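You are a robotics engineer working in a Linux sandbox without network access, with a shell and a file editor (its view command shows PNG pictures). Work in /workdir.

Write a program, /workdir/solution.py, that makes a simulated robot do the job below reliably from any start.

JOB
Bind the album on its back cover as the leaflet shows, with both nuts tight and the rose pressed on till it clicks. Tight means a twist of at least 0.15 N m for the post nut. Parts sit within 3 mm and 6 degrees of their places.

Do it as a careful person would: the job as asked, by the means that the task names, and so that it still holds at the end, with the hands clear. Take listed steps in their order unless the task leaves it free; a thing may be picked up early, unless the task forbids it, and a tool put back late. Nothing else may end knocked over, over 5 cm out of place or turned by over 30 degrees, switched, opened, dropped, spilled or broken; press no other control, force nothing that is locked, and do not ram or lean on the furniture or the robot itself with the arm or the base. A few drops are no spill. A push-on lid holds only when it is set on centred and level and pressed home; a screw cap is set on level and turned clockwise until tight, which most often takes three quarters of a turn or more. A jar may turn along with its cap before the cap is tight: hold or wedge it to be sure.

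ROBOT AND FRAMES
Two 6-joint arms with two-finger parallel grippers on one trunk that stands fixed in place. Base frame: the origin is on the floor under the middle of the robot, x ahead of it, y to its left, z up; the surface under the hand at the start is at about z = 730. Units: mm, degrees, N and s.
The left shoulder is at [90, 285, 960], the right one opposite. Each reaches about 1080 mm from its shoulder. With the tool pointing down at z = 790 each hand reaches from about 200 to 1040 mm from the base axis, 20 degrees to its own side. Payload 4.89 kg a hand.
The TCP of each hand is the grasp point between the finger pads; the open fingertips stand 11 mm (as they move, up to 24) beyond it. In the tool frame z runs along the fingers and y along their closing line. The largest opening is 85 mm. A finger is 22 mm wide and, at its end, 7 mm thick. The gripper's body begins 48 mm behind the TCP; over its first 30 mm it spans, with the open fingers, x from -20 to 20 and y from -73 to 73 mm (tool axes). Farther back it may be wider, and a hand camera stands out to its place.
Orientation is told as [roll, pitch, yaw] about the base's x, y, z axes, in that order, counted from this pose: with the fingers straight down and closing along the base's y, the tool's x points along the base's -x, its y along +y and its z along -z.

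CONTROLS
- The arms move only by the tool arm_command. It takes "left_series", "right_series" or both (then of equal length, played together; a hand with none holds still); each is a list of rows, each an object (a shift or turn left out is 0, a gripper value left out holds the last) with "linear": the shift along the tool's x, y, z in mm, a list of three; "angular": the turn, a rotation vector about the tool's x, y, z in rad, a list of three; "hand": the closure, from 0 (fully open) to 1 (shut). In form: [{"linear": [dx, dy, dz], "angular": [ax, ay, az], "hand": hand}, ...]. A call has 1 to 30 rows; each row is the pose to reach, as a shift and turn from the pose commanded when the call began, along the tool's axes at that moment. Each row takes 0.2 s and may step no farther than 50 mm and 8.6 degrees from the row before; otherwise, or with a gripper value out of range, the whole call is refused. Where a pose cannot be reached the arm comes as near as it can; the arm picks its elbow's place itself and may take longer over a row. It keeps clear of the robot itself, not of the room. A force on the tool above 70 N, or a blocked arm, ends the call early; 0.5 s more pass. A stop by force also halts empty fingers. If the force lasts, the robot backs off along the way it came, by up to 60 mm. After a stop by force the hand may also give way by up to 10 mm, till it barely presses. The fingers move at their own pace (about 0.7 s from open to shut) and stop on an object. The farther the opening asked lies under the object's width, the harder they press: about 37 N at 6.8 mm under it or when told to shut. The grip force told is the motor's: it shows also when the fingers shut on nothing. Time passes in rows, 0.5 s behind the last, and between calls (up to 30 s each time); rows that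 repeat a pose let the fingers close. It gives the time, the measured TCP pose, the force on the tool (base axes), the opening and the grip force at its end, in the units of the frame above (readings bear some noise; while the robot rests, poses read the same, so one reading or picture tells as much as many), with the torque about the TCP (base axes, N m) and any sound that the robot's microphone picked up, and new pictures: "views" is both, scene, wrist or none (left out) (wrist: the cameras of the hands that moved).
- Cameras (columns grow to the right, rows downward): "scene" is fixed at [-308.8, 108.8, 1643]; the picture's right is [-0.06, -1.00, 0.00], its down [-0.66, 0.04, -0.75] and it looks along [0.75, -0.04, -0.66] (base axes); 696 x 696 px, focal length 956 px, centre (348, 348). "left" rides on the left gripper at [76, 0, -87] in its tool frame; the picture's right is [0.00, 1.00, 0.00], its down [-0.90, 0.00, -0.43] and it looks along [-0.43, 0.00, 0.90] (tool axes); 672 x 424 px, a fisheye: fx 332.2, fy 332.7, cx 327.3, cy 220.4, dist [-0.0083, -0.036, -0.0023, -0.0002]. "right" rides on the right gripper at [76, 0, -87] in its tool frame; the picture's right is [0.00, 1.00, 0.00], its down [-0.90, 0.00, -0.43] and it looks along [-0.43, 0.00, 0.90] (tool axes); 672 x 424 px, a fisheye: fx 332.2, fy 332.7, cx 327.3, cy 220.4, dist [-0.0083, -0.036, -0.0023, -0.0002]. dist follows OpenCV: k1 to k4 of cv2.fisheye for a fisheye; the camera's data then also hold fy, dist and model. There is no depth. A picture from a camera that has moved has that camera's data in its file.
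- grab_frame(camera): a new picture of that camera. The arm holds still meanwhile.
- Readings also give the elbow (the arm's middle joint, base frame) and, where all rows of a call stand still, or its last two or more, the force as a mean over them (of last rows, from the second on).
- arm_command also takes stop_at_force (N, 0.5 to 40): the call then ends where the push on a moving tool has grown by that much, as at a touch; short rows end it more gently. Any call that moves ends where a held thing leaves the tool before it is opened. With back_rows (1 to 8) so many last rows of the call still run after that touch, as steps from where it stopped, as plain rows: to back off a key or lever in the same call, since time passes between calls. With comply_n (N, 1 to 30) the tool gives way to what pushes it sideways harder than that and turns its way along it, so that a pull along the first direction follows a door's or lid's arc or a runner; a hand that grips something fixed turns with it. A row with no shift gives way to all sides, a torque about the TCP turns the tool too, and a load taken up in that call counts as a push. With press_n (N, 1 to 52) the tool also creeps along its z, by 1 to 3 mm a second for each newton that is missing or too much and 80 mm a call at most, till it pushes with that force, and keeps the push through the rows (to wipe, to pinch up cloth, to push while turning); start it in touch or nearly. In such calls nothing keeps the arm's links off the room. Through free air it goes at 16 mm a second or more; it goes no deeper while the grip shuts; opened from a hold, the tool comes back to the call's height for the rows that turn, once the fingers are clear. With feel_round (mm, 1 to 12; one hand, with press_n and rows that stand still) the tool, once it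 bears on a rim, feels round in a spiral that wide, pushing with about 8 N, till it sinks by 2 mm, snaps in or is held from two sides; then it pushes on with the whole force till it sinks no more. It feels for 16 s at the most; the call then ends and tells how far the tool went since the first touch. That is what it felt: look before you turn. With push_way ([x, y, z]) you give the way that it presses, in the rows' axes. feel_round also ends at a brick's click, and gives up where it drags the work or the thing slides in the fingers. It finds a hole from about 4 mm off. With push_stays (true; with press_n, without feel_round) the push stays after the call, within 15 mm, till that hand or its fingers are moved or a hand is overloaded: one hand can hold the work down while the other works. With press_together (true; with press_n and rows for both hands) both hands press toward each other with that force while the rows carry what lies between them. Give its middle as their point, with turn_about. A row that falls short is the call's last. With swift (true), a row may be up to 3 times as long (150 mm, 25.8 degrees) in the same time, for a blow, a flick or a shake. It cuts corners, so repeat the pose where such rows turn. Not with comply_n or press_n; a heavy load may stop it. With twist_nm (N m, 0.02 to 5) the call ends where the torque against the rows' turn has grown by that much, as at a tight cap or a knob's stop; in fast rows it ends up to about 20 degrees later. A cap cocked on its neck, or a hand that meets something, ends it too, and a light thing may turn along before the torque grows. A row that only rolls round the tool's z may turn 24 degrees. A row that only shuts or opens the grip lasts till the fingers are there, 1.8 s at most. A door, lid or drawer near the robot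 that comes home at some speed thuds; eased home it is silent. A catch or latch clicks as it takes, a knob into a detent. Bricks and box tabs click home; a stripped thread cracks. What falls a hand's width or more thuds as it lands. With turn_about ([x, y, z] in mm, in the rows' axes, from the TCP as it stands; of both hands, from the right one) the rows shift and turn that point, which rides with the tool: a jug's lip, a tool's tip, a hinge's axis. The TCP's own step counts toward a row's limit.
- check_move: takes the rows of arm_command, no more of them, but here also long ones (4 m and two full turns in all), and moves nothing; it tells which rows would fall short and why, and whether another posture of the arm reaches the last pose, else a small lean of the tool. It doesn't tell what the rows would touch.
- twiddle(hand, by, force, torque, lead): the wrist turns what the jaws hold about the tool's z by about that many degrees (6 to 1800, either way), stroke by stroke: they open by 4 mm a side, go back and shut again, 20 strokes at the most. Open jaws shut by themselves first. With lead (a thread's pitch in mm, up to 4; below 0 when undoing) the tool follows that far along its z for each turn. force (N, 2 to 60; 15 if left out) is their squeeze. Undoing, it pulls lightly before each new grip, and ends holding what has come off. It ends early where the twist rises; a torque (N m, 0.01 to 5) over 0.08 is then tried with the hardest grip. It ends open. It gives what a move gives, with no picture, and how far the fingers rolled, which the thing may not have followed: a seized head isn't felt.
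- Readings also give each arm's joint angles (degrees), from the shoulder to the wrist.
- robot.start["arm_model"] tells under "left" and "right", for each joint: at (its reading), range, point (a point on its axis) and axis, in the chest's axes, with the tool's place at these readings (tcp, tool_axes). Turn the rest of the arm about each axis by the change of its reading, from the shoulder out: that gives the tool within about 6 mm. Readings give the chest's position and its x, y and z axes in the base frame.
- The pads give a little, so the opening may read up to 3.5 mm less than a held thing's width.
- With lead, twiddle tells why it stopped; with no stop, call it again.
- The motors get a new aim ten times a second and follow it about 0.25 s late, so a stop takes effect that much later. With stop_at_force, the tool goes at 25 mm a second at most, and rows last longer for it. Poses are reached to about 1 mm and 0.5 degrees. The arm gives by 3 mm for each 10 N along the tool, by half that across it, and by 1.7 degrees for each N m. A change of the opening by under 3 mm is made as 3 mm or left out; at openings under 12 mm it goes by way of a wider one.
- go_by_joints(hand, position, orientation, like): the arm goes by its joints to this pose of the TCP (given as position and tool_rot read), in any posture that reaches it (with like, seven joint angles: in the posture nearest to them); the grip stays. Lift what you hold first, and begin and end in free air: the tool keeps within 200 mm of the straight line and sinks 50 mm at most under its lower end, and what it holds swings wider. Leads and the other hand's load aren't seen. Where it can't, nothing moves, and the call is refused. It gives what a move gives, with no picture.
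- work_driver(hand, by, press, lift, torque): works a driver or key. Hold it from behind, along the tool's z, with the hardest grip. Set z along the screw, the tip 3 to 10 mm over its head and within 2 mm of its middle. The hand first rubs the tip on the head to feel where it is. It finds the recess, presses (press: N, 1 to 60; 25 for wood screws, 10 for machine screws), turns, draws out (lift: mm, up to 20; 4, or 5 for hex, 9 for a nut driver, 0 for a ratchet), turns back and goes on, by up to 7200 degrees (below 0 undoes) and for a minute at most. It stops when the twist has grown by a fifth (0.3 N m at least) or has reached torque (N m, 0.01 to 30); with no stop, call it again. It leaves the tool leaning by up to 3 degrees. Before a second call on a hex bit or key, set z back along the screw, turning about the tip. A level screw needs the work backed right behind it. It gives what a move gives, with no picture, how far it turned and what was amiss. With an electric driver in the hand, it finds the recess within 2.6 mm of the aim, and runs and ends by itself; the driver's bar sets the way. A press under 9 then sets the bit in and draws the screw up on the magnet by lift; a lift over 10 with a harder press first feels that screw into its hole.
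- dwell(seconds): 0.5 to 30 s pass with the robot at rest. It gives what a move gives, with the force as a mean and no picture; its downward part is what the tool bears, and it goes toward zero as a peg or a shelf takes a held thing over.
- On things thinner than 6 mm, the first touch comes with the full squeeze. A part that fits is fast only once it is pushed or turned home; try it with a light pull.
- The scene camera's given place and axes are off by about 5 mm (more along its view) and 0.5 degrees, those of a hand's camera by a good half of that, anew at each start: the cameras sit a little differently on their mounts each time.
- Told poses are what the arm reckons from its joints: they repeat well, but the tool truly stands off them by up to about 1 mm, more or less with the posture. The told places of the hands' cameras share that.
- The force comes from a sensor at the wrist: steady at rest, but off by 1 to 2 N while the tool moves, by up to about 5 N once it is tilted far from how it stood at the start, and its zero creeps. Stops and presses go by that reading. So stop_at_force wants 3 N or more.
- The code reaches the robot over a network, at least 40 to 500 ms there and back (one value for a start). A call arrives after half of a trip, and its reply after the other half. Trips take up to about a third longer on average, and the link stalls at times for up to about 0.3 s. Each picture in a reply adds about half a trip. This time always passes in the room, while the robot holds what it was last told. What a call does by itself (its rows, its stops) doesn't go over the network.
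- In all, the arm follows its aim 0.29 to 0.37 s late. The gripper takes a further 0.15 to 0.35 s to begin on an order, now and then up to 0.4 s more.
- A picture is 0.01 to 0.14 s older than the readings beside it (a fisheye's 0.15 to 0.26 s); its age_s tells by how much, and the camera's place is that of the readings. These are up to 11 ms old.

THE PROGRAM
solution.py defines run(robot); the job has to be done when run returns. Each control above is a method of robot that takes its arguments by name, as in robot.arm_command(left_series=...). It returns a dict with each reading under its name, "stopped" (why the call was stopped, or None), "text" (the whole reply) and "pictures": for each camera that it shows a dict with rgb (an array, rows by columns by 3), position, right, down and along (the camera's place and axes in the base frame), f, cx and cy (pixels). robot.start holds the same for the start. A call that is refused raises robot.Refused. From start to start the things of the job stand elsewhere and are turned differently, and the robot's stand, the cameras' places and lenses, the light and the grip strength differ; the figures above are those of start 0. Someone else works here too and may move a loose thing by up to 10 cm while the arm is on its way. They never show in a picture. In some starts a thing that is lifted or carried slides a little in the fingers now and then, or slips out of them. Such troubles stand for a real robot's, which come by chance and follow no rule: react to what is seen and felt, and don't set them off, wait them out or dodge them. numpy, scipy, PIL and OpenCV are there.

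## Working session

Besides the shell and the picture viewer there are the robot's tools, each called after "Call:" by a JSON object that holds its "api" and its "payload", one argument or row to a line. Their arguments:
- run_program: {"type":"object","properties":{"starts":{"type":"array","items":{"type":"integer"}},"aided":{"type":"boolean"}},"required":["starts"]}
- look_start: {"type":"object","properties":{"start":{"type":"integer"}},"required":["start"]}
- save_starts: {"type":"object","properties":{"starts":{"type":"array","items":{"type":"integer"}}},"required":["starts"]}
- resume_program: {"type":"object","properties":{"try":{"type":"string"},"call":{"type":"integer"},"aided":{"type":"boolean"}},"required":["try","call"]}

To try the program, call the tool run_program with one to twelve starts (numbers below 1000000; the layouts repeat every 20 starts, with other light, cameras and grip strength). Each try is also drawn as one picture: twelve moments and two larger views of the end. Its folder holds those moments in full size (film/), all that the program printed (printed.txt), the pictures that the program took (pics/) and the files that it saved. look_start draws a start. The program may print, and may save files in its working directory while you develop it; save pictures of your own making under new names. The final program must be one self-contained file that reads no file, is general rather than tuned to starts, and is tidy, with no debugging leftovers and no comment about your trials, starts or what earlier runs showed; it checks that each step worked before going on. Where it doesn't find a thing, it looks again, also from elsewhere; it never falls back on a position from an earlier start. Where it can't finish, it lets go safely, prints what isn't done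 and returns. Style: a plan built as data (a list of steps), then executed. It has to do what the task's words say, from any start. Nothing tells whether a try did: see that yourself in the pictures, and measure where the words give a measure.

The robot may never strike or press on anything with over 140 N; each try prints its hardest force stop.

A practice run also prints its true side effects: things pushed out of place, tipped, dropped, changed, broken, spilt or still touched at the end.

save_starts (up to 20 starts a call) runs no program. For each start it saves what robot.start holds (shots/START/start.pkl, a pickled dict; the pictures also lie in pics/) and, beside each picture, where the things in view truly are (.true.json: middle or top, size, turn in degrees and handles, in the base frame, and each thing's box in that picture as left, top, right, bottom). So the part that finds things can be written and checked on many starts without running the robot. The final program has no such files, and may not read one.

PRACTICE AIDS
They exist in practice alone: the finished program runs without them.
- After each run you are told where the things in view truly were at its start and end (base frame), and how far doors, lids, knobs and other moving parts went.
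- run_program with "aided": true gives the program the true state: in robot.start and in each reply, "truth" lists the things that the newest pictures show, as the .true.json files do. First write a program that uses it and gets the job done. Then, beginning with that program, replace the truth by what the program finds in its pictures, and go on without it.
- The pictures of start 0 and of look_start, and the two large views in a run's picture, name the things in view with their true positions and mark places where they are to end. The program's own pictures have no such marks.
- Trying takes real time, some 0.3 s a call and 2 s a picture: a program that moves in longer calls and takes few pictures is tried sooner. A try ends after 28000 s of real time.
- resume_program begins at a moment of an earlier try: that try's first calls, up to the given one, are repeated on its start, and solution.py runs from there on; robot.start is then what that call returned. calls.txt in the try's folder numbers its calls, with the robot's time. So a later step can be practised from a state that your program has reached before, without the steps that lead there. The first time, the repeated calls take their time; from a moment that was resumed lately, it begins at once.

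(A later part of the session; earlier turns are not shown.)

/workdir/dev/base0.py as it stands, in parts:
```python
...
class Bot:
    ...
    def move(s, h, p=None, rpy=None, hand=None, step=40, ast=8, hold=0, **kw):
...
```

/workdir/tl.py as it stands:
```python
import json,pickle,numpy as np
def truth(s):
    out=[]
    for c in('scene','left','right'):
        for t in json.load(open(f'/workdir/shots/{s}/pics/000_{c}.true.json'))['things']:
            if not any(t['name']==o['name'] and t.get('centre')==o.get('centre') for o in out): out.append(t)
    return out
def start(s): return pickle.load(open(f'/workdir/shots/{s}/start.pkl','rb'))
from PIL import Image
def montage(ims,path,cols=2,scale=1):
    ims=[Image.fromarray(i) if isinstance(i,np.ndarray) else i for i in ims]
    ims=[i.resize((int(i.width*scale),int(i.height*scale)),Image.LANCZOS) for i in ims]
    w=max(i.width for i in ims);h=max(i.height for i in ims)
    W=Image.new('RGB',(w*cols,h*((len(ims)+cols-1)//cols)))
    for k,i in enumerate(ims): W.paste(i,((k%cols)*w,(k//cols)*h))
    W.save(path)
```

Call:
{"api": "run_program", "payload": {
  "starts": [4,0,1],
  "aided": true
}}

```text
start 4: the program ran to its end; ended at 90 s after 87 calls; force stops 0; side effects: none; picture: runs/003_start4/film.png
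truly, at the start (base frame, mm): green album page middle [551.0, -242.0, 742.0], turned 33.0 degrees; spine spacer middle [500.0, -380.0, 740.0], turned -86.0 degrees; yellow album page middle [355.0, -844.0, 742.0], turned 10.0 degrees; spine spacer middle [530.0, -508.0, 740.0], turned 12.0 degrees; pink album page middle [518.0, -835.0, 742.0], turned -88.0 degrees; spine spacer middle [286.0, -354.0, 740.0], turned 172.0 degrees; blue album page middle [385.0, -255.0, 742.0], turned -93.0 degrees; spine spacer middle [319.0, -683.0, 740.0], turned -110.0 degrees; front cover middle [320.0, -530.0, 742.0], turned -89.0 degrees; post nut middle [295.0, -240.0, 742.0], turned -90.0 degrees; post nut middle [295.0, -188.0, 742.0], turned 137.0 degrees; cover rose middle [271.0, -751.0, 745.0], turned 75.0 degrees; back cover middle [450.0, -530.0, 767.0], turned -90.0 degrees; album project board middle [420.0, -530.0, 735.0], turned -90.0 degrees; album leaflet middle [757.0, -560.0, 863.0], turned -83.0 degrees
truly, at the end (base frame, mm): green album page middle [551.0, -242.0, 742.0], turned 33.0 degrees; spine spacer middle [500.0, -380.0, 740.0], turned -86.0 degrees; yellow album page middle [355.0, -844.0, 742.0], turned 10.0 degrees; spine spacer middle [530.0, -508.0, 740.0], turned 12.0 degrees; pink album page middle [518.0, -835.0, 742.0], turned -88.0 degrees; spine spacer middle [286.0, -354.0, 740.0], turned 172.0 degrees; blue album page middle [385.0, -255.0, 742.0], turned -93.0 degrees; spine spacer middle [319.0, -683.0, 740.0], turned -110.0 degrees; front cover middle [320.0, -530.0, 742.0], turned -89.0 degrees; post nut middle [295.0, -240.0, 742.0], turned -90.0 degrees; post nut middle [295.0, -188.0, 742.0], turned 137.0 degrees; cover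 rose middle [271.0, -751.0, 745.0], turned 75.0 degrees; back cover middle [450.0, -530.0, 767.0], turned -90.0 degrees; album project board middle [420.0, -530.0, 735.0], turned -90.0 degrees; album leaflet middle [757.0, -560.0, 863.0], turned -83.0 degrees
very row is in reach
320 pitch 30 every row is in reach
-200 every row is in reach
-300 right hand would fall short: row 1, 2 (row 1: the arm would meet the robot's body; short by 22.0 mm and 0.0 degrees; another posture of the arm reaches the last pose)
-500 right hand would fall short: row 1, 2 (row 1: the arm would meet the robot's body; short by 21.0 mm and 0.0 degrees; another posture of the arm reaches the last pose)
-600 right hand would fall short: row 2 (row 2: the arm would meet the robot's body; short by 10.0 mm and 0.0 degrees; no clear posture reaches the last pose from here; it does with the tool turned by [0.0, 15.0, 0.0] degrees about the base axes)
-700 every row is in reach
[449.9, -529.6, 899.4] [-0.1, 0.1, -90.0] [-35.1, -3.4, 0.0, 131.6, 128.1, 89.9, 54.9]
[449.4, -530.5, 835.4] [0.3, -0.2, -90.0] [-35.2, 4.9, 0.0, 136.5, 141.8, 90.0, 54.8]
[450.6, -530.6, 835.0] [0.0, -0.1, -29.9] [-35.1, 5.2, 0.0, 136.2, 141.5, 90.0, -5.2]
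[450.0, -529.9, 834.9] [0.0, 0.0, 29.8] [-35.1, 5.1, 0.0, 136.3, 141.4, 90.0, -64.9]
[450.1, -529.9, 834.8] [0.1, -0.1, 90.0] [-35.1, 5.1, 0.0, 136.2, 141.3, 90.0, -125.0]
[449.9, -530.0, 900.3] [0.1, 0.0, 89.9] [-35.1, -3.5, 0.0, 131.6, 128.0, 90.0, -125.0]
[450.0, -530.1, 900.2] [0.0, -0.1, 0.3] [-35.1, -3.5, 0.0, 131.7, 128.2, 90.0, -35.4]
[450.0, -473.4, 834.5] [0.0, 0.1, -0.2] [-27.6, 3.7, 0.0, 138.0, 141.6, 90.1, -27.4]
[450.5, -473.1, 834.7] [-0.1, 0.0, -90.0] [-27.6, 3.7, 0.0, 137.9, 141.4, 90.0, 62.4]
[449.5, -530.0, 835.1] [0.0, 0.2, -150.0] [-35.2, 5.0, 0.0, 136.5, 141.5, 89.8, 114.7]
[450.7, -569.6, 835.4] [-0.1, -0.3, -89.9] [-39.4, 6.7, 0.0, 134.3, 141.1, 90.3, 50.5]
[509.5, -529.5, 835.4] [0.2, 0.0, -90.0] [-30.6, 12.0, 0.0, 127.6, 139.8, 89.9, 59.4]
[390.1, -530.6, 835.6] [-0.2, 0.0, -90.0] [-41.0, -3.0, 0.0, 144.4, 141.3, 90.1, 48.9]
fine [-0.2  0.4 -0.8] [0.0, 0.0, -90.0]
fine [ 0.6 -0.2  0.4] [0.2, 0.0, -90.0]
fine [-0.7 -0.3  0.2] [0.2, 0.0, -90.0]
fine [ 0.1  0.4 -0.8] [-0.6, 0.0, -90.0]
step [ 0.2  0.4 -0.7] [-0.5, 0.0, -90.0]
step [ 0.2  0.4 -0.7] [-0.5, 0.0, -90.0]
step [ 0.2  0.4 -0.7] [-0.5, 0.0, -90.0]
step [ 0.9  1.2 -0.6] [-0.5, 0.0, -90.0]
step [ 0.9  1.1 -0.6] [-0.5, 0.0, -90.0]
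step [ 0.8  1.1 -0.6] [-0.5, 0.0, -90.0]
step [ 0.9  1.1 -0.6] [-0.5, 0.0, -90.0]
step [ 0.4  0.7 -0.7] [-0.5, 0.0, -90.0]
step [-0.1  0.5 -0.5] [-0.5, 0.0, -90.0]
step [-0.1  0.5 -0.5] [-0.5, 0.0, -90.0]
0.3 59.2 0.0 75.7
0.5 42.4 0.0 77.8
0.6 34.4 0.0 79.8
0.7 25.2 0.1 81.9
0.8 17.2 0.0 84.0
1 0.0 21.6 86.1

start 0: the program ran to its end; ended at 107 s after 80 calls; force stops 0; side effects: none; picture: runs/003_start0/film.png
truly, at the start (base frame, mm): green album page middle [593.0, 335.0, 742.0], turned 79.0 degrees; spine spacer middle [665.0, 146.0, 740.0], turned 36.0 degrees; yellow album page middle [912.0, -226.0, 742.0], turned -49.0 degrees; spine spacer middle [878.0, 4.0, 740.0], turned -139.0 degrees; pink album page middle [1039.0, -155.0, 742.0], turned 137.0 degrees; spine spacer middle [594.0, 57.0, 740.0], turned -48.0 degrees; blue album page middle [523.0, 163.0, 742.0], turned -48.0 degrees; spine spacer middle [806.0, -156.0, 740.0], turned -39.0 degrees; front cover middle [662.0, -79.0, 742.0], turned -24.0 degrees; post nut middle [683.0, 247.0, 742.0], turned 51.0 degrees; post nut middle [404.0, 153.0, 742.0], turned -93.0 degrees; cover rose middle [795.0, -265.0, 745.0], turned 76.0 degrees; album project board middle [742.0, -7.0, 735.0], turned -45.0 degrees; back cover middle [764.0, 14.0, 767.0], turned -45.0 degrees
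truly, at the end (base frame, mm): green album page middle [593.0, 335.0, 742.0], turned 79.0 degrees; spine spacer middle [665.0, 146.0, 740.0], turned 36.0 degrees; yellow album page middle [912.0, -226.0, 742.0], turned -49.0 degrees; spine spacer middle [878.0, 4.0, 740.0], turned -139.0 degrees; pink album page middle [1039.0, -155.0, 742.0], turned 137.0 degrees; spine spacer middle [594.0, 57.0, 740.0], turned -48.0 degrees; blue album page middle [523.0, 163.0, 742.0], turned -48.0 degrees; spine spacer middle [806.0, -156.0, 740.0], turned -39.0 degrees; front cover middle [662.0, -79.0, 742.0], turned -24.0 degrees; post nut middle [683.0, 247.0, 742.0], turned 51.0 degrees; post nut middle [404.0, 153.0, 742.0], turned -93.0 degrees; cover rose middle [795.0, -265.0, 745.0], turned 76.0 degrees; album project board middle [742.0, -7.0, 735.0], turned -45.0 degrees; back cover middle [764.0, 14.0, 767.0], turned -45.0 degrees; album leaflet middle [1024.0, 203.0, 863.0], turned -51.0 degrees
0.1, 134.9] [22.3, 54.4, 0.0, 54.9, 109.3, 89.9, -112.6]
[764.2, 14.0, 900.4] [-0.2, -0.1, 135.4] [22.3, 51.5, 0.0, 50.6, 102.3, 89.9, -113.1]
[764.3, 14.0, 899.9] [-0.1, 0.2, 44.8] [22.4, 51.7, 0.0, 50.3, 101.9, 90.2, -22.4]
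[723.9, 54.3, 834.7] [-0.2, 0.2, 44.8] [26.1, 52.9, 0.0, 57.9, 110.7, 90.2, -18.7]
[723.8, 54.2, 834.8] [0.0, 0.1, -44.8] [26.1, 52.8, 0.0, 58.2, 111.0, 89.9, 70.9]
[763.7, 14.0, 834.9] [0.1, 0.0, -104.9] [22.4, 54.5, 0.0, 54.9, 109.4, 90.0, 127.2]
[792.2, -14.5, 835.1] [0.1, 0.1, -45.0] [19.7, 56.1, 0.0, 51.7, 107.8, 89.8, 64.7]
[806.3, 56.8, 835.5] [0.0, 0.1, -45.0] [23.8, 65.8, 0.0, 32.5, 98.3, 89.9, 68.9]
[721.2, -29.1, 834.8] [0.0, -0.2, -45.0] [20.6, 46.2, 0.0, 70.8, 117.1, 90.2, 65.6]
fine [0.1 0.7 0.1] [0.1, 0.1, -45.1]
fine [ 0.  -0.5 -0.3] [0.2, 0.1, -45.1]
fine [0.4 0.3 0. ] [-0.2, -0.2, -45.1]
fine [ 0.2  0.3 -0.1] [-0.2, -0.2, -45.1]
step [ 0.2  0.3 -0.1] [-0.2, -0.2, -45.1]
step [ 0.2  0.3 -0.1] [-0.2, -0.2, -45.1]
step [-0.8  0.4 -0.2] [-0.2, -0.2, -45.1]
step [-0.7  0.4 -0.1] [-0.2, -0.2, -45.1]
step [-0.7  0.4 -0.1] [-0.2, -0.2, -45.1]
step [-0.7  0.4 -0.1] [-0.2, -0.2, -45.1]
step [-0.7  0.4 -0.1] [-0.2, -0.2, -45.1]
step [-0.7  0.4 -0.1] [-0.2, -0.2, -45.1]
step [-0.8  0.4 -0.1] [-0.2, -0.2, -45.1]
step [0.3 0.3 0.1] [-0.2, -0.2, -45.1]
0.3 59.2 0.1 56.1
0.5 42.5 0.0 58.0
0.6 34.5 0.1 60.0
0.7 25.2 0.1 61.9
0.8 17.2 0.2 63.8
1 0.0 27.6 65.9
[762.8, 14.3, 898.9] [0.0, 0.0, -45.2] [20.5, 48.9, 0.0, 55.6, 104.5, 90.0, -24.7]
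[764.6, 14.1, 835.0] [0.0, 0.0, -44.7] [20.5, 52.4, 0.0, 58.9, 111.3, 90.0, -24.3]
[764.2, 14.0, 835.3] [0.0, -0.1, -105.0] [20.4, 52.3, 0.0, 59.0, 111.3, 89.9, -84.6]
[764.1, 13.9, 835.3] [0.0, 0.1, -165.3] [20.5, 52.3, 0.0, 59.0, 111.4, 90.1, -144.8]
[763.1, 12.8, 835.3] [0.0, 0.1, 164.2] [20.6, 52.2, 0.0, 59.3, 111.6, 90.1, -175.3]
[763.0, 12.2, 836.1] [-0.5, 0.0, 163.7] [20.8, 52.3, 0.0, 58.8, 111.1, 90.5, -175.5]
[763.8, 14.2, 900.2] [0.1, 0.1, -134.8] [20.5, 49.1, 0.0, 55.2, 104.4, 90.1, -114.4]
[723.8, 54.3, 835.0] [-0.3, -0.2, -134.9] [18.6, 45.0, 0.0, 72.7, 117.4, 89.9, -116.3]
[723.7, 54.1, 834.8] [-0.1, 0.0, -45.1] [18.7, 44.9, 0.0, 73.1, 118.0, 89.9, -26.5]
[764.1, 13.6, 835.2] [0.0, 0.0, 15.0] [20.5, 52.4, 0.0, 58.9, 111.3, 90.0, 35.5]
[792.6, -13.8, 835.0] [0.1, -0.2, -45.1] [21.6, 58.5, 0.0, 47.0, 105.8, 90.0, -23.5]
[805.9, 56.6, 835.2] [0.1, -0.2, -45.0] [16.7, 54.8, 0.0, 54.2, 109.3, 89.9, -28.4]
[721.4, -28.4, 835.0] [-0.3, 0.1, -45.1] [24.4, 50.5, 0.0, 62.5, 112.8, 89.8, -20.6]

start 1: the program ran to its end; ended at 87 s after 80 calls; force stops 0; side effects: none; picture: runs/003_start1/film.png
truly, at the start (base frame, mm): green album page middle [549.0, 337.0, 742.0], turned 141.0 degrees; spine spacer middle [710.0, 270.0, 739.0], turned 89.0 degrees; yellow album page middle [877.0, -191.0, 742.0], turned -49.0 degrees; spine spacer middle [878.0, 92.0, 740.0], turned -77.0 degrees; pink album page middle [969.0, -99.0, 742.0], turned -43.0 degrees; spine spacer middle [516.0, 76.0, 740.0], turned 138.0 degrees; blue album page middle [488.0, 198.0, 742.0], turned -48.0 degrees; spine spacer middle [750.0, -125.0, 740.0], turned -39.0 degrees; front cover middle [636.0, -42.0, 742.0], turned -44.0 degrees; post nut middle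 [414.0, 145.0, 742.0], turned -45.0 degrees; post nut middle [453.0, 115.0, 742.0], turned -32.0 degrees; cover rose middle [755.0, -206.0, 745.0], turned 116.0 degrees; album project board middle [707.0, 28.0, 735.0], turned -45.0 degrees; back cover middle [728.0, 49.0, 767.0], turned -45.0 degrees
truly, at the end (base frame, mm): green album page middle [549.0, 337.0, 742.0], turned 141.0 degrees; spine spacer middle [710.0, 270.0, 739.0], turned 89.0 degrees; yellow album page middle [877.0, -191.0, 742.0], turned -49.0 degrees; spine spacer middle [878.0, 92.0, 740.0], turned -77.0 degrees; pink album page middle [969.0, -99.0, 742.0], turned -43.0 degrees; spine spacer middle [516.0, 76.0, 740.0], turned 138.0 degrees; blue album page middle [488.0, 198.0, 742.0], turned -48.0 degrees; spine spacer middle [750.0, -125.0, 740.0], turned -39.0 degrees; front cover middle [636.0, -42.0, 742.0], turned -44.0 degrees; post nut middle [414.0, 145.0, 742.0], turned -45.0 degrees; post nut middle [453.0, 115.0, 742.0], turned -32.0 degrees; cover rose middle [755.0, -206.0, 745.0], turned 116.0 degrees; album project board middle [707.0, 28.0, 735.0], turned -45.0 degrees; back cover middle [728.0, 49.0, 767.0], turned -45.0 degrees; album leaflet middle [923.0, 339.0, 863.0], turned -42.0 degrees
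7] [-0.2, 0.1, 135.0] [25.6, 52.6, 0.0, 58.6, 111.5, 90.0, -109.4]
[728.1, 49.6, 900.2] [-0.1, -0.1, 135.0] [25.6, 49.7, 0.0, 54.0, 103.7, 89.8, -109.4]
[727.8, 48.9, 899.6] [-0.2, 0.1, 45.3] [25.7, 49.8, 0.0, 53.9, 103.6, 90.2, -19.6]
[687.8, 89.0, 835.0] [0.2, -0.1, 45.0] [29.4, 51.7, 0.0, 60.3, 112.0, 89.8, -15.5]
[687.3, 89.1, 835.2] [-0.2, -0.1, -45.0] [29.6, 51.7, 0.0, 60.0, 111.6, 90.1, 74.5]
[728.1, 49.3, 835.4] [-0.2, 0.0, -105.4] [25.6, 52.9, 0.0, 57.7, 110.5, 89.8, 131.0]
[756.6, 20.8, 834.6] [0.3, 0.0, -44.8] [22.9, 54.0, 0.0, 55.9, 110.2, 89.9, 67.8]
[770.1, 91.6, 834.8] [-0.1, -0.4, -44.9] [27.1, 63.3, 0.0, 37.5, 100.9, 90.4, 71.9]
[685.9, 6.2, 835.5] [0.1, 0.4, -44.9] [24.0, 44.8, 0.0, 73.3, 118.0, 89.6, 68.9]
fine [-0.4  0.4 -0.3] [-0.5, 0.0, -44.9]
fine [0.4 0.3 0.1] [0.3, 0.0, -45.4]
fine [ 0.4 -0.5 -0.2] [0.4, 0.0, -44.9]
fine [-0.1 -0.1  0.2] [-0.4, 0.0, -44.9]
step [-0.6 -0.2  0.3] [-0.4, 0.0, -44.9]
step [-0.6 -0.2  0.3] [-0.4, 0.0, -44.9]
step [-0.6 -0.2  0.3] [-0.4, 0.0, -44.9]
step [-1.1  0.9  0.3] [-0.3, 0.0, -44.9]
step [-1.   0.7  0.2] [-0.4, 0.0, -44.9]
step [-1.   0.7  0.2] [-0.4, 0.0, -44.9]
step [-1.   0.7  0.2] [-0.4, 0.0, -44.9]
step [-1.   0.7  0.2] [-0.4, 0.0, -44.9]
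step [-1.   0.7  0.2] [-0.4, 0.0, -44.9]
step [-0.2 -0.4 -0.1] [-0.4, 0.0, -44.9]
0.3 59.2 0.1 46.2
0.5 42.4 0.0 47.7
0.6 34.4 0.1 49.1
0.7 25.2 0.1 50.6
0.8 17.2 0.0 52.1
1 0.0 33.0 53.5
[727.7, 49.5, 899.4] [0.0, -0.1, -44.8] [18.9, 41.8, 0.0, 68.4, 110.3, 90.0, -25.9]
[727.6, 49.7, 835.3] [-0.3, 0.1, -45.3] [18.8, 45.7, 0.0, 71.6, 117.0, 89.8, -26.4]
[728.2, 48.9, 835.3] [0.0, 0.2, -105.0] [19.0, 45.7, 0.0, 71.6, 117.2, 90.2, -86.0]
[728.1, 48.9, 834.4] [0.0, 0.2, -164.9] [19.0, 45.7, 0.0, 71.8, 117.6, 90.1, -145.9]
[727.9, 47.9, 835.3] [0.0, 0.1, 165.6] [19.1, 45.7, 0.0, 71.6, 117.5, 90.1, -175.4]
[727.8, 46.8, 836.2] [0.0, 0.1, 165.6] [19.1, 45.7, 0.0, 71.5, 117.3, 90.1, -175.2]
[727.3, 48.3, 899.9] [0.0, 0.1, -134.9] [19.0, 41.9, 0.0, 68.2, 110.1, 90.1, -115.9]
[688.2, 89.9, 835.3] [0.0, 0.1, -134.9] [16.9, 39.0, 0.0, 83.9, 123.0, 90.1, -118.1]
[687.4, 89.2, 834.8] [0.1, 0.2, -45.4] [17.0, 39.1, 0.0, 83.8, 122.8, 90.1, -28.4]
[728.1, 49.9, 835.0] [0.1, 0.0, 14.9] [18.9, 45.6, 0.0, 71.7, 117.3, 90.1, 33.8]
[756.3, 20.3, 834.8] [-0.3, 0.0, -44.7] [20.2, 51.0, 0.0, 61.6, 112.5, 89.7, -24.5]
[770.6, 91.5, 835.9] [0.2, -0.3, -45.2] [15.0, 47.9, 0.0, 67.3, 115.6, 90.1, -30.2]
[685.9, 6.4, 834.7] [-0.1, 0.1, -45.2] [23.2, 44.0, 0.0, 74.8, 118.7, 90.0, -22.0]
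```

```bash
cd /workdir; head -28 runs/003_start4/printed.txt | sed 's/right hand would fall short//; s/the arm would meet the robot.s body/BODY/; s/degrees/d/g; s/another posture of the arm reaches the last pose/OTHER/; s/no clear posture reaches the last pose from here/NONE/' | cut -c1-260
```

```text
{'stopped': None, 'text': ": row 1, 2 (row 1: BODY; short by 49.0 mm and 18.0 d; OTHER)", 'right hand would fall short': "row 1, 2 (row 1: the arm would meet the robot's body; short by 49.0 mm and 18.0 d; another posture of the arm reaches the last pose)", 'pi
260 0 : row 1, 2 (row 1: BODY; short by 40.0 mm and 16.0 d; OTHER)
260 -90 : row 1, 2 (row 1: BODY; short by 40.0 mm and 0.0 d; OTHER)
260 -150 : row 1, 2 (row 1: BODY; short by 41.0 mm and 11.0 d; OTHER)
260 85 : row 1, 2 (row 1: BODY; short by 40.0 mm and 31.0 d; OTHER)
290 0 : row 1, 2 (row 1: BODY; short by 15.0 mm and 6.0 d; OTHER)
290 -90 : row 1, 2 (row 1: BODY; short by 14.0 mm and 0.0 d; OTHER)
290 -150 : row 1, 2 (row 1: BODY; short by 15.0 mm and 4.0 d; OTHER)
290 85 : row 1, 2 (row 1: BODY; short by 14.0 mm and 12.0 d; OTHER)
320 0 : row 2 (row 2: BODY; short by 48.0 mm and 0.0 d; NONE; it does with the tool turned by [-11.0, 11.0, 0.0] d about the base axes)
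320 -90 : row 2 (row 2: BODY; short by 48.0 mm and 0.0 d; NONE; it does with the tool turned by [0.0, 15.0, 0.0] d about the base axes)
320 -150 : row 2 (row 2: BODY; short by 48.0 mm and 0.0 d; NONE; it does with the tool turned by [13.0, 8.0, 0.0] d about the base axes)
320 85 : row 2 (row 2: BODY; short by 48.0 mm and 0.0 d; NONE; it does with the tool turned by [-1.0, -15.0, 0.0] d about the base axes)
350 0 every row is in reach
350 -90 every row is in reach
350 -150 every row is in reach
350 85 every row is in reach
380 0 every row is in reach
380 -90 every row is in reach
380 -150 every row is in reach
380 85 every row is in reach
260 pitch 15 : row 2 (row 2: BODY; short by 27.0 mm and 0.0 d; NONE; it does with the tool turned by [-10.0, 11.0, 3.0] d about the base axes)
260 pitch 30 every row is in reach
290 pitch 15 every row is in reach
290 pitch 30 every row is in reach
320 pitch 15 every row is in reach
320 pitch 30 every row is in reach
-200 every row is in reach
```

```bash
cd /workdir; mkdir -p src; cat > dev/v0.py <<'E'
import numpy as np, cv2
from scipy.spatial.transform import Rotation
DOWN = np.diag([-1.0, 1.0, -1.0])
def frame(at=(0,0,0), turn=(0,0,0)):
    T=np.eye(4); T[:3,:3]=cv2.Rodrigues(np.radians(np.array(turn,float)))[0]; T[:3,3]=at; return T
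def apply(T,p): return np.asarray(p,float)@T[:3,:3].T+T[:3,3]
inv=np.linalg.inv
def tool(state,h):
    T=np.eye(4);T[:3,:3]=Rotation.from_euler('xyz',state[h+'_tool_rot'],degrees=True).as_matrix()@DOWN;T[:3,3]=state[h+'_position'];return T
class View:
    def __init__(s,pic):
        s.pic=pic; s.rgb=pic['rgb'].astype(np.float32)
        s.told=np.eye(4); s.told[:3,:3]=Rotation.from_matrix(np.array([pic['right'],pic['down'],pic['along']]).T).as_matrix(); s.told[:3,3]=pic['position']; s.pose=s.told
    def project(s,P,pose=None):
        pose=s.pose if pose is None else pose; pic=s.pic
        q=(P-pose[:3,3])@pose[:3,:3]
        r=np.hypot(q[...,0],q[...,1]);t=np.arctan2(r,q[...,2]);k=pic['dist'];t2=t*t
        sc=t*(1+t2*(k[0]+t2*(k[1]+t2*(k[2]+t2*k[3]))))/np.maximum(r,1e-9)
        return np.stack([pic['cx']+pic['f']*sc*q[...,0],pic['cy']+pic['fy']*sc*q[...,1]],-1)
WARM=np.array([1,0,-.4]);LIGHT=np.array([.45,.45,.45])
def line(a,b,z,w,name,step=3):
    a=np.array(a,float);b=np.array(b,float);L=np.linalg.norm(b-a);n=max(2,int(L/step));t=(b-a)/L
    return [(np.r_[a+(b-a)*(k+.5)/n,z],np.r_[t[1],-t[0],0],w,name) for k in range(n)]
def ring(c,r,z,w,name,sg=1,n=16):
    return [(np.r_[c[0]+r*np.cos(a),c[1]+r*np.sin(a),z],sg*np.r_[np.cos(a),np.sin(a),0],w,name) for a in np.arange(n)*2*np.pi/n]
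class Model:
    def __init__(s,rows):
        s.p,s.n,s.w,s.name=[np.array(x) for x in zip(*rows)]
        s.t=np.cross([0,0,1],s.n)
TINT=dict(green=[-.5,1,-.5],yellow=[.5,.5,-.8],pink=[1,-.6,0],blue=[-.7,0,1],front=[1,-.6,-.5],back=[1,0,-1])
def sheet(kind):
    w=np.array(TINT[kind]);r=[]
    if kind=='back':
        r+=line((-40,-48),(48,-48),0,w,'s-')+line((68,-28),(68,28),0,w,'end')+line((48,48),(-40,48),0,w,'s+')+line((-68,28),(-68,-28),0,WARM,'spine')+line((-40,-46),(-40,46),0,LIGHT,'bound')
        return Model(r)
    r+=line((-38,-48),(64,-48),0,w,'s-')+line((68,-44),(68,44),0,w,'end')+line((64,48),(-38,48),0,w,'s+')+line((-68,44),(-68,-44),0,WARM,'spine')+line((-40,-46),(-40,46),0,LIGHT,'bound')
    r+=line((-64,-48),(-42,-48),0,WARM,'sp-')+line((-42,48),(-64,48),0,WARM,'sp+')
    r+=ring((-57,31),3.5,0,WARM,'h+',-1)+ring((-57,-31),3.5,0,WARM,'h-',-1)
    if kind!='front':
        r+=line((18,-35),(60,-35),0,LIGHT,'p-')+line((62,-33),(62,33),0,LIGHT,'pe')+line((60,35),(18,35),0,LIGHT,'p+')+line((16,33),(16,16),0,LIGHT,'ps')+line((16,-16),(16,-33),0,LIGHT,'ps')
    return Model(r)
def spacer():
    return Model(line((-45,-10),(45,-10),0,WARM,'s-')+line((48,-8),(48,8),0,WARM,'e+',2)+line((45,10),(-45,10),0,WARM,'s+')+line((-48,8),(-48,-8),0,WARM,'e-',2)+ring((31,0),3.5,0,WARM,'h+',-1)+ring((-31,0),3.5,0,WARM,'h-',-1))
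def edges(v,m,T,reach):
    uv=v.project(apply(T,m.p)); t=v.project(apply(T,m.p+.1*m.t))-uv; t/=np.linalg.norm(t,axis=1)[:,None]
    o=(v.project(apply(T,m.p+.1*m.n))-uv)*10; n=np.c_[t[:,1],-t[:,0]]; sc=(n*o).sum(1); n*=np.sign(sc)[:,None]
    s=np.arange(-reach-1.5,reach+1.51,.5)
    prof=0
    for k in (-1,0,1):
        q=(uv[:,None]+n[:,None]*s[None,:,None]+k*t[:,None]).astype(np.float32)
        prof=prof+cv2.remap(v.rgb,q[...,0],q[...,1],cv2.INTER_CUBIC)/3
    c=(prof*m.w[:,None]).sum(2); g=(c[:,:-4]+c[:,1:-3]-c[:,3:-1]-c[:,4:])/3; s=s[2:-2]
    peak=(g[:,1:-1]>=g[:,:-2])&(g[:,1:-1]>g[:,2:])
    k=np.argmax(g[:,1:-1]*peak*np.exp(-.5*(s[1:-1]/reach)**2),1)+1; i=np.arange(len(k))
    a,b,c=g[i,k-1],g[i,k],g[i,k+1]
    off=s[k]+.25*(a-c)/np.minimum(a-2*b+c,-1e-6)
    ok=peak[i,k-1]&(b>4)
    return uv+n*np.where(ok,off,0)[:,None],n,ok*np.clip(b/15,0,1),np.abs(sc)
def solve(res,x,w,scale,prior):
    for it in range(5):
        r=res(x); J=np.array([(res(x+1e-3*e)-r)/1e-3 for e in np.eye(len(x))]).T
        W=w/(1+(r/scale)**2)**2/.09
        x=x-np.linalg.solve(J.T@(J*W[:,None])+np.diag(prior**-2.),J.T@(W*r)+x/prior**2)
    return x,np.sqrt(np.diag(inv(J.T@(J*W[:,None])+np.diag(prior**-2.))))
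E
cat > dev/t1.py <<'E'
import sys; sys.path[:0]=['.','dev']
from tl import *; from v0 import *
np.set_printoptions(precision=2,suppress=True,linewidth=200)
NOM=np.eye(4);a=np.radians(25.5);NOM[:3,:3]=np.array([[0,1,0],[-np.cos(a),0,-np.sin(a)],[-np.sin(a),0,np.cos(a)]]).T;NOM[:3,3]=[76,0,-87.2]
m=sheet('back')
for s,c,yaw in((4,(450,-530),-90),(0,(763.68,14.14),-45),(1,(728.32,49.5),-45)):
  L=pickle.load(open(f'runs/003_start{s}/log.pkl','rb'))
  for h in('right','left'):
    ls=[l for l in L if l['hand']==h and l['tag']=='back']
    if not ls: continue
    for hyp in('cam','tcp'):
        V=[View(l['pic']) for l in ls]
        d=np.array([v.told[:3,3]-(tool(l['state'],h)@NOM)[:3,3] for v,l in zip(V,ls)])
        if hyp=='tcp':
            for v,l in zip(V,ls): v.told[:3,3]=(tool(l['state'],h)@NOM)[:3,3]
        else: print(' cam-tcp',d.mean(0),d.std(0))
        T0=frame([*c,739],[0,0,yaw]);x=np.zeros(12)
        for reach in(12,6,3,2):
            for v in V: v.pose=v.told@frame(x[6:9],x[9:12])
            E=[edges(v,m,frame(x[:3])@T0@frame(turn=x[3:6]),reach) for v in V]
            def res(x):
                P=apply(frame(x[:3])@T0@frame(turn=x[3:6]),m.p);M=frame(x[6:9],x[9:12])
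                return np.concatenate([((v.project(P,v.told@M)-e[0])*e[1]).sum(1) for v,e in zip(V,E)])
            w=np.concatenate([e[2] for e in E])
            x,sd=solve(res,x,w,reach/2,np.array([10,10,5,1,1,5,3,3,3,1,1,1.]))
        r=res(x);ok=(w>.3)&(abs(r)<1.5);names=np.tile(m.name,len(V))
        print(s,h,hyp,x,'rms %.3f'%r[ok].std(),'%.2f'%ok.mean(),{str(k):round(float(-np.mean((r/np.concatenate([e[3] for e in E]))[ok&(names==k)])),2) for k in np.unique(names)})
print(sd)
montage([l['pic']['rgb'] for l in L if l['tag']=='fingers'],'v/a.png',3,.66)
E
python3 dev/t1.py
```

```text
 cam-tcp [0.83 0.75 0.1 ] [0.28 0.28 0.16]
4 right cam [ 0.82  1.03  7.7   0.08 -0.21 -0.06  2.38  4.88 -7.8   0.22  0.1   0.23] rms 0.397 0.99 {'bound': -0.22, 'end': 0.1, 's+': 0.01, 's-': 0.05, 'spine': -0.33}
4 right tcp [-0.05  0.43  6.87  0.04 -0.26  0.01  2.79  3.95 -7.17  0.14  0.02  0.11] rms 0.372 0.99 {'bound': -0.2, 'end': 0.09, 's+': 0.01, 's-': 0.03, 'spine': -0.36}
 cam-tcp [ 0.62 -1.3   0.19] [0.27 0.34 0.18]
0 right cam [ 0.38 -0.96  7.64  0.24 -0.12 -0.17  1.67  3.82 -5.5   0.32  0.27  0.08] rms 0.381 0.99 {'bound': -0.19, 'end': 0.09, 's+': -0.01, 's-': 0.01, 'spine': -0.28}
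0 right tcp [-0.33  0.37  1.22  0.23 -0.12 -0.06  1.67  1.37 -0.17  0.46  0.29 -0.03] rms 0.358 0.99 {'bound': -0.21, 'end': 0.09, 's+': 0.02, 's-': 0.04, 'spine': -0.26}
 cam-tcp [ 0.1  -1.36 -0.18] [0.29 0.17 0.15]
0 left cam [ 0.13 -0.23  3.91 -0.08 -0.07  0.08  1.22 -1.64 -4.14  0.01  0.29 -0.14] rms 0.302 0.99 {'bound': -0.15, 'end': 0.07, 's+': 0.02, 's-': 0.03, 'spine': -0.2}
0 left tcp [  0.03   1.26  11.39  -0.08  -0.18   0.05   0.93   0.82 -10.83  -0.11   0.38  -0.08] rms 0.347 0.99 {'bound': -0.15, 'end': 0.07, 's+': 0.04, 's-': 0.03, 'spine': -0.19}
 cam-tcp [-1.23  0.57  0.12] [0.26 0.33 0.2 ]
1 right cam [-1.8   0.81  4.52  0.   -0.14  0.    0.92 -0.53 -0.73  0.24  0.06  0.16] rms 0.393 0.99 {'bound': -0.19, 'end': 0.06, 's+': -0.06, 's-': 0.01, 'spine': -0.33}
1 right tcp [-0.63  0.3   1.05 -0.14 -0.15  0.07  1.7  -1.7   1.97  0.39 -0.13  0.04] rms 0.449 0.99 {'bound': -0.21, 'end': 0.09, 's+': -0.03, 's-': 0.09, 'spine': -0.29}
 cam-tcp [-0.68  1.11 -0.3 ] [0.26 0.28 0.14]
1 left cam [-1.26  1.37 -2.81  0.07 -0.25  0.07 -2.18 -1.81  7.5   0.1  -0.03 -0.04] rms 0.361 0.99 {'bound': -0.19, 'end': 0.08, 's+': 0.03, 's-': 0.03, 'spine': -0.25}
1 left tcp [-0.58  0.4   9.05 -0.03 -0.15  0.02 -1.72  3.25 -3.04  0.19 -0.14 -0.03] rms 0.335 0.99 {'bound': -0.19, 'end': 0.09, 's+': 0.01, 's-': 0.01, 'spine': -0.27}
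[0.01 0.01 1.9  0.03 0.02 0.02 0.06 0.81 1.71 0.02 0.02 0.01]
```

View /workdir/v/a.png

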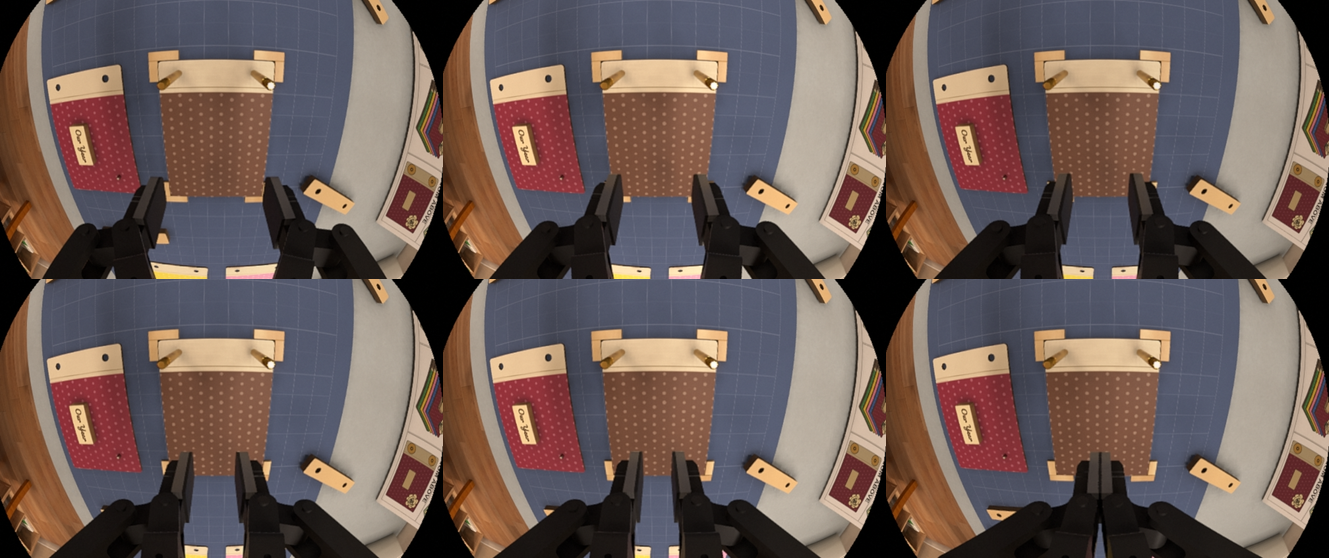

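```bash
cd /workdir; cat > dev/e3.py <<'E'
def run(robot):
    b = Bot(robot); h='right'; out=[]
    b.move('left',[450,450,1000],[0,0,0])
    b.move(h,[764,14,860],[0,0,0],hand=1)
    cmd=np.zeros(3)
    def go(tag,pts,**kw):
        nonlocal cmd
        r=b.last=robot.arm_command(right_series=[dict(linear=list(DOWN@(np.array(p,float)-cmd))) for p in pts],**kw); cmd=np.array(pts[-1],float)
        out.append((tag,cmd,r[h+'_position'],r[h+'_tool_rot'],r[h+'_joint angles'],r[h+'_wrist_force'],r['clock']))
    go('0',[cmd])
    for k in range(3): go('wait',[cmd]*5)
    for ax in range(3):
        for k in list(range(1,9))+list(range(7,-1,-1)):
            go('s%d'%ax,[np.eye(3)[ax]*k*.3])
    for k in range(1,11): go('down1',[[0,0,-k]])
    for d in ([10,0,0],[-10,0,0],[0,10,0],[0,-10,0],[0,0,10],[0,0,-10],[10,10,10],[-10,-10,-10],[10,10,10],[-10,-10,-10],[0,0,10],[0,0,10]):
        go('from%s'%d,[d,d,[0,0,0]])
    for k in range(1,5): go('down5',[[0,0,-5*k]],stop_at_force=5)
    pickle.dump(out,open('o.pkl','wb'))
    b.move(h,[764,14,775],[0,0,0])
    for k in range(2):
        r=b.move(h,[764,14,755],[0,0,0],step=1,stop_at_force=4); print(r['stopped'],r[h+'_position'],r[h+'_wrist_force'])
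        r=b.last=robot.dwell(seconds=.5); print(r['stopped'],r[h+'_position'],r[h+'_wrist_force'])
        r=b.move(h,[764,14,770],[0,0,0]); print(r['stopped'],r[h+'_position'],r[h+'_wrist_force'])
E
cat dev/base0.py dev/e3.py > solution.py
```

```text
(no output)
```

Call:
{"api": "run_program", "payload": {
  "starts": [0],
  "aided": true
}}

```text
start 0: the program ran to its end; ended at 116 s after 87 calls; force stops 0; side effects: none; picture: runs/004_start0/film.png
truly, at the start (base frame, mm): green album page middle [593.0, 335.0, 742.0], turned 79.0 degrees; spine spacer middle [665.0, 146.0, 740.0], turned 36.0 degrees; yellow album page middle [912.0, -226.0, 742.0], turned -49.0 degrees; spine spacer middle [878.0, 4.0, 740.0], turned -139.0 degrees; pink album page middle [1039.0, -155.0, 742.0], turned 137.0 degrees; spine spacer middle [594.0, 57.0, 740.0], turned -48.0 degrees; blue album page middle [523.0, 163.0, 742.0], turned -48.0 degrees; spine spacer middle [806.0, -156.0, 740.0], turned -39.0 degrees; front cover middle [662.0, -79.0, 742.0], turned -24.0 degrees; post nut middle [683.0, 247.0, 742.0], turned 51.0 degrees; post nut middle [404.0, 153.0, 742.0], turned -93.0 degrees; cover rose middle [795.0, -265.0, 745.0], turned 76.0 degrees; album project board middle [742.0, -7.0, 735.0], turned -45.0 degrees; back cover middle [764.0, 14.0, 767.0], turned -45.0 degrees
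truly, at the end (base frame, mm): green album page middle [593.0, 335.0, 742.0], turned 79.0 degrees; spine spacer middle [665.0, 146.0, 740.0], turned 35.0 degrees; yellow album page middle [912.0, -226.0, 742.0], turned -49.0 degrees; spine spacer middle [878.0, 4.0, 740.0], turned -139.0 degrees; pink album page middle [1039.0, -155.0, 742.0], turned 137.0 degrees; spine spacer middle [594.0, 57.0, 740.0], turned -48.0 degrees; blue album page middle [523.0, 163.0, 742.0], turned -48.0 degrees; spine spacer middle [806.0, -156.0, 740.0], turned -39.0 degrees; front cover middle [662.0, -79.0, 742.0], turned -24.0 degrees; post nut middle [683.0, 247.0, 742.0], turned 51.0 degrees; post nut middle [404.0, 153.0, 742.0], turned -94.0 degrees; cover rose middle [795.0, -265.0, 745.0], turned 76.0 degrees; back cover middle [764.0, 14.0, 767.0], turned -45.0 degrees; album project board middle [742.0, -7.0, 735.0], turned -45.0 degrees; album leaflet middle [1024.0, 203.0, 863.0], turned -51.0 degrees
stopped in row 16 (right hand): the force on the tool changed by as much as was asked; the commanded pose now lies on the row's line, as far along as the tool got [764.1, 14.0, 763.6] [-0.4, 0.5, 0.9]
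None [764.0, 14.0, 763.6] [-0.4, 0.2, 0.5]
None [764.4, 13.9, 769.7] [-0.2, -0.4, -0.5]
stopped in row 11 (right hand): the force on the tool changed by as much as was asked; the commanded pose now lies on the row's line, as far along as the tool got [764.3, 13.8, 763.6] [-0.2, -0.2, 0.5]
None [764.3, 13.8, 763.6] [-0.3, 0.0, -0.1]
None [764.2, 13.8, 769.7] [0.5, -0.1, 0.1]
```

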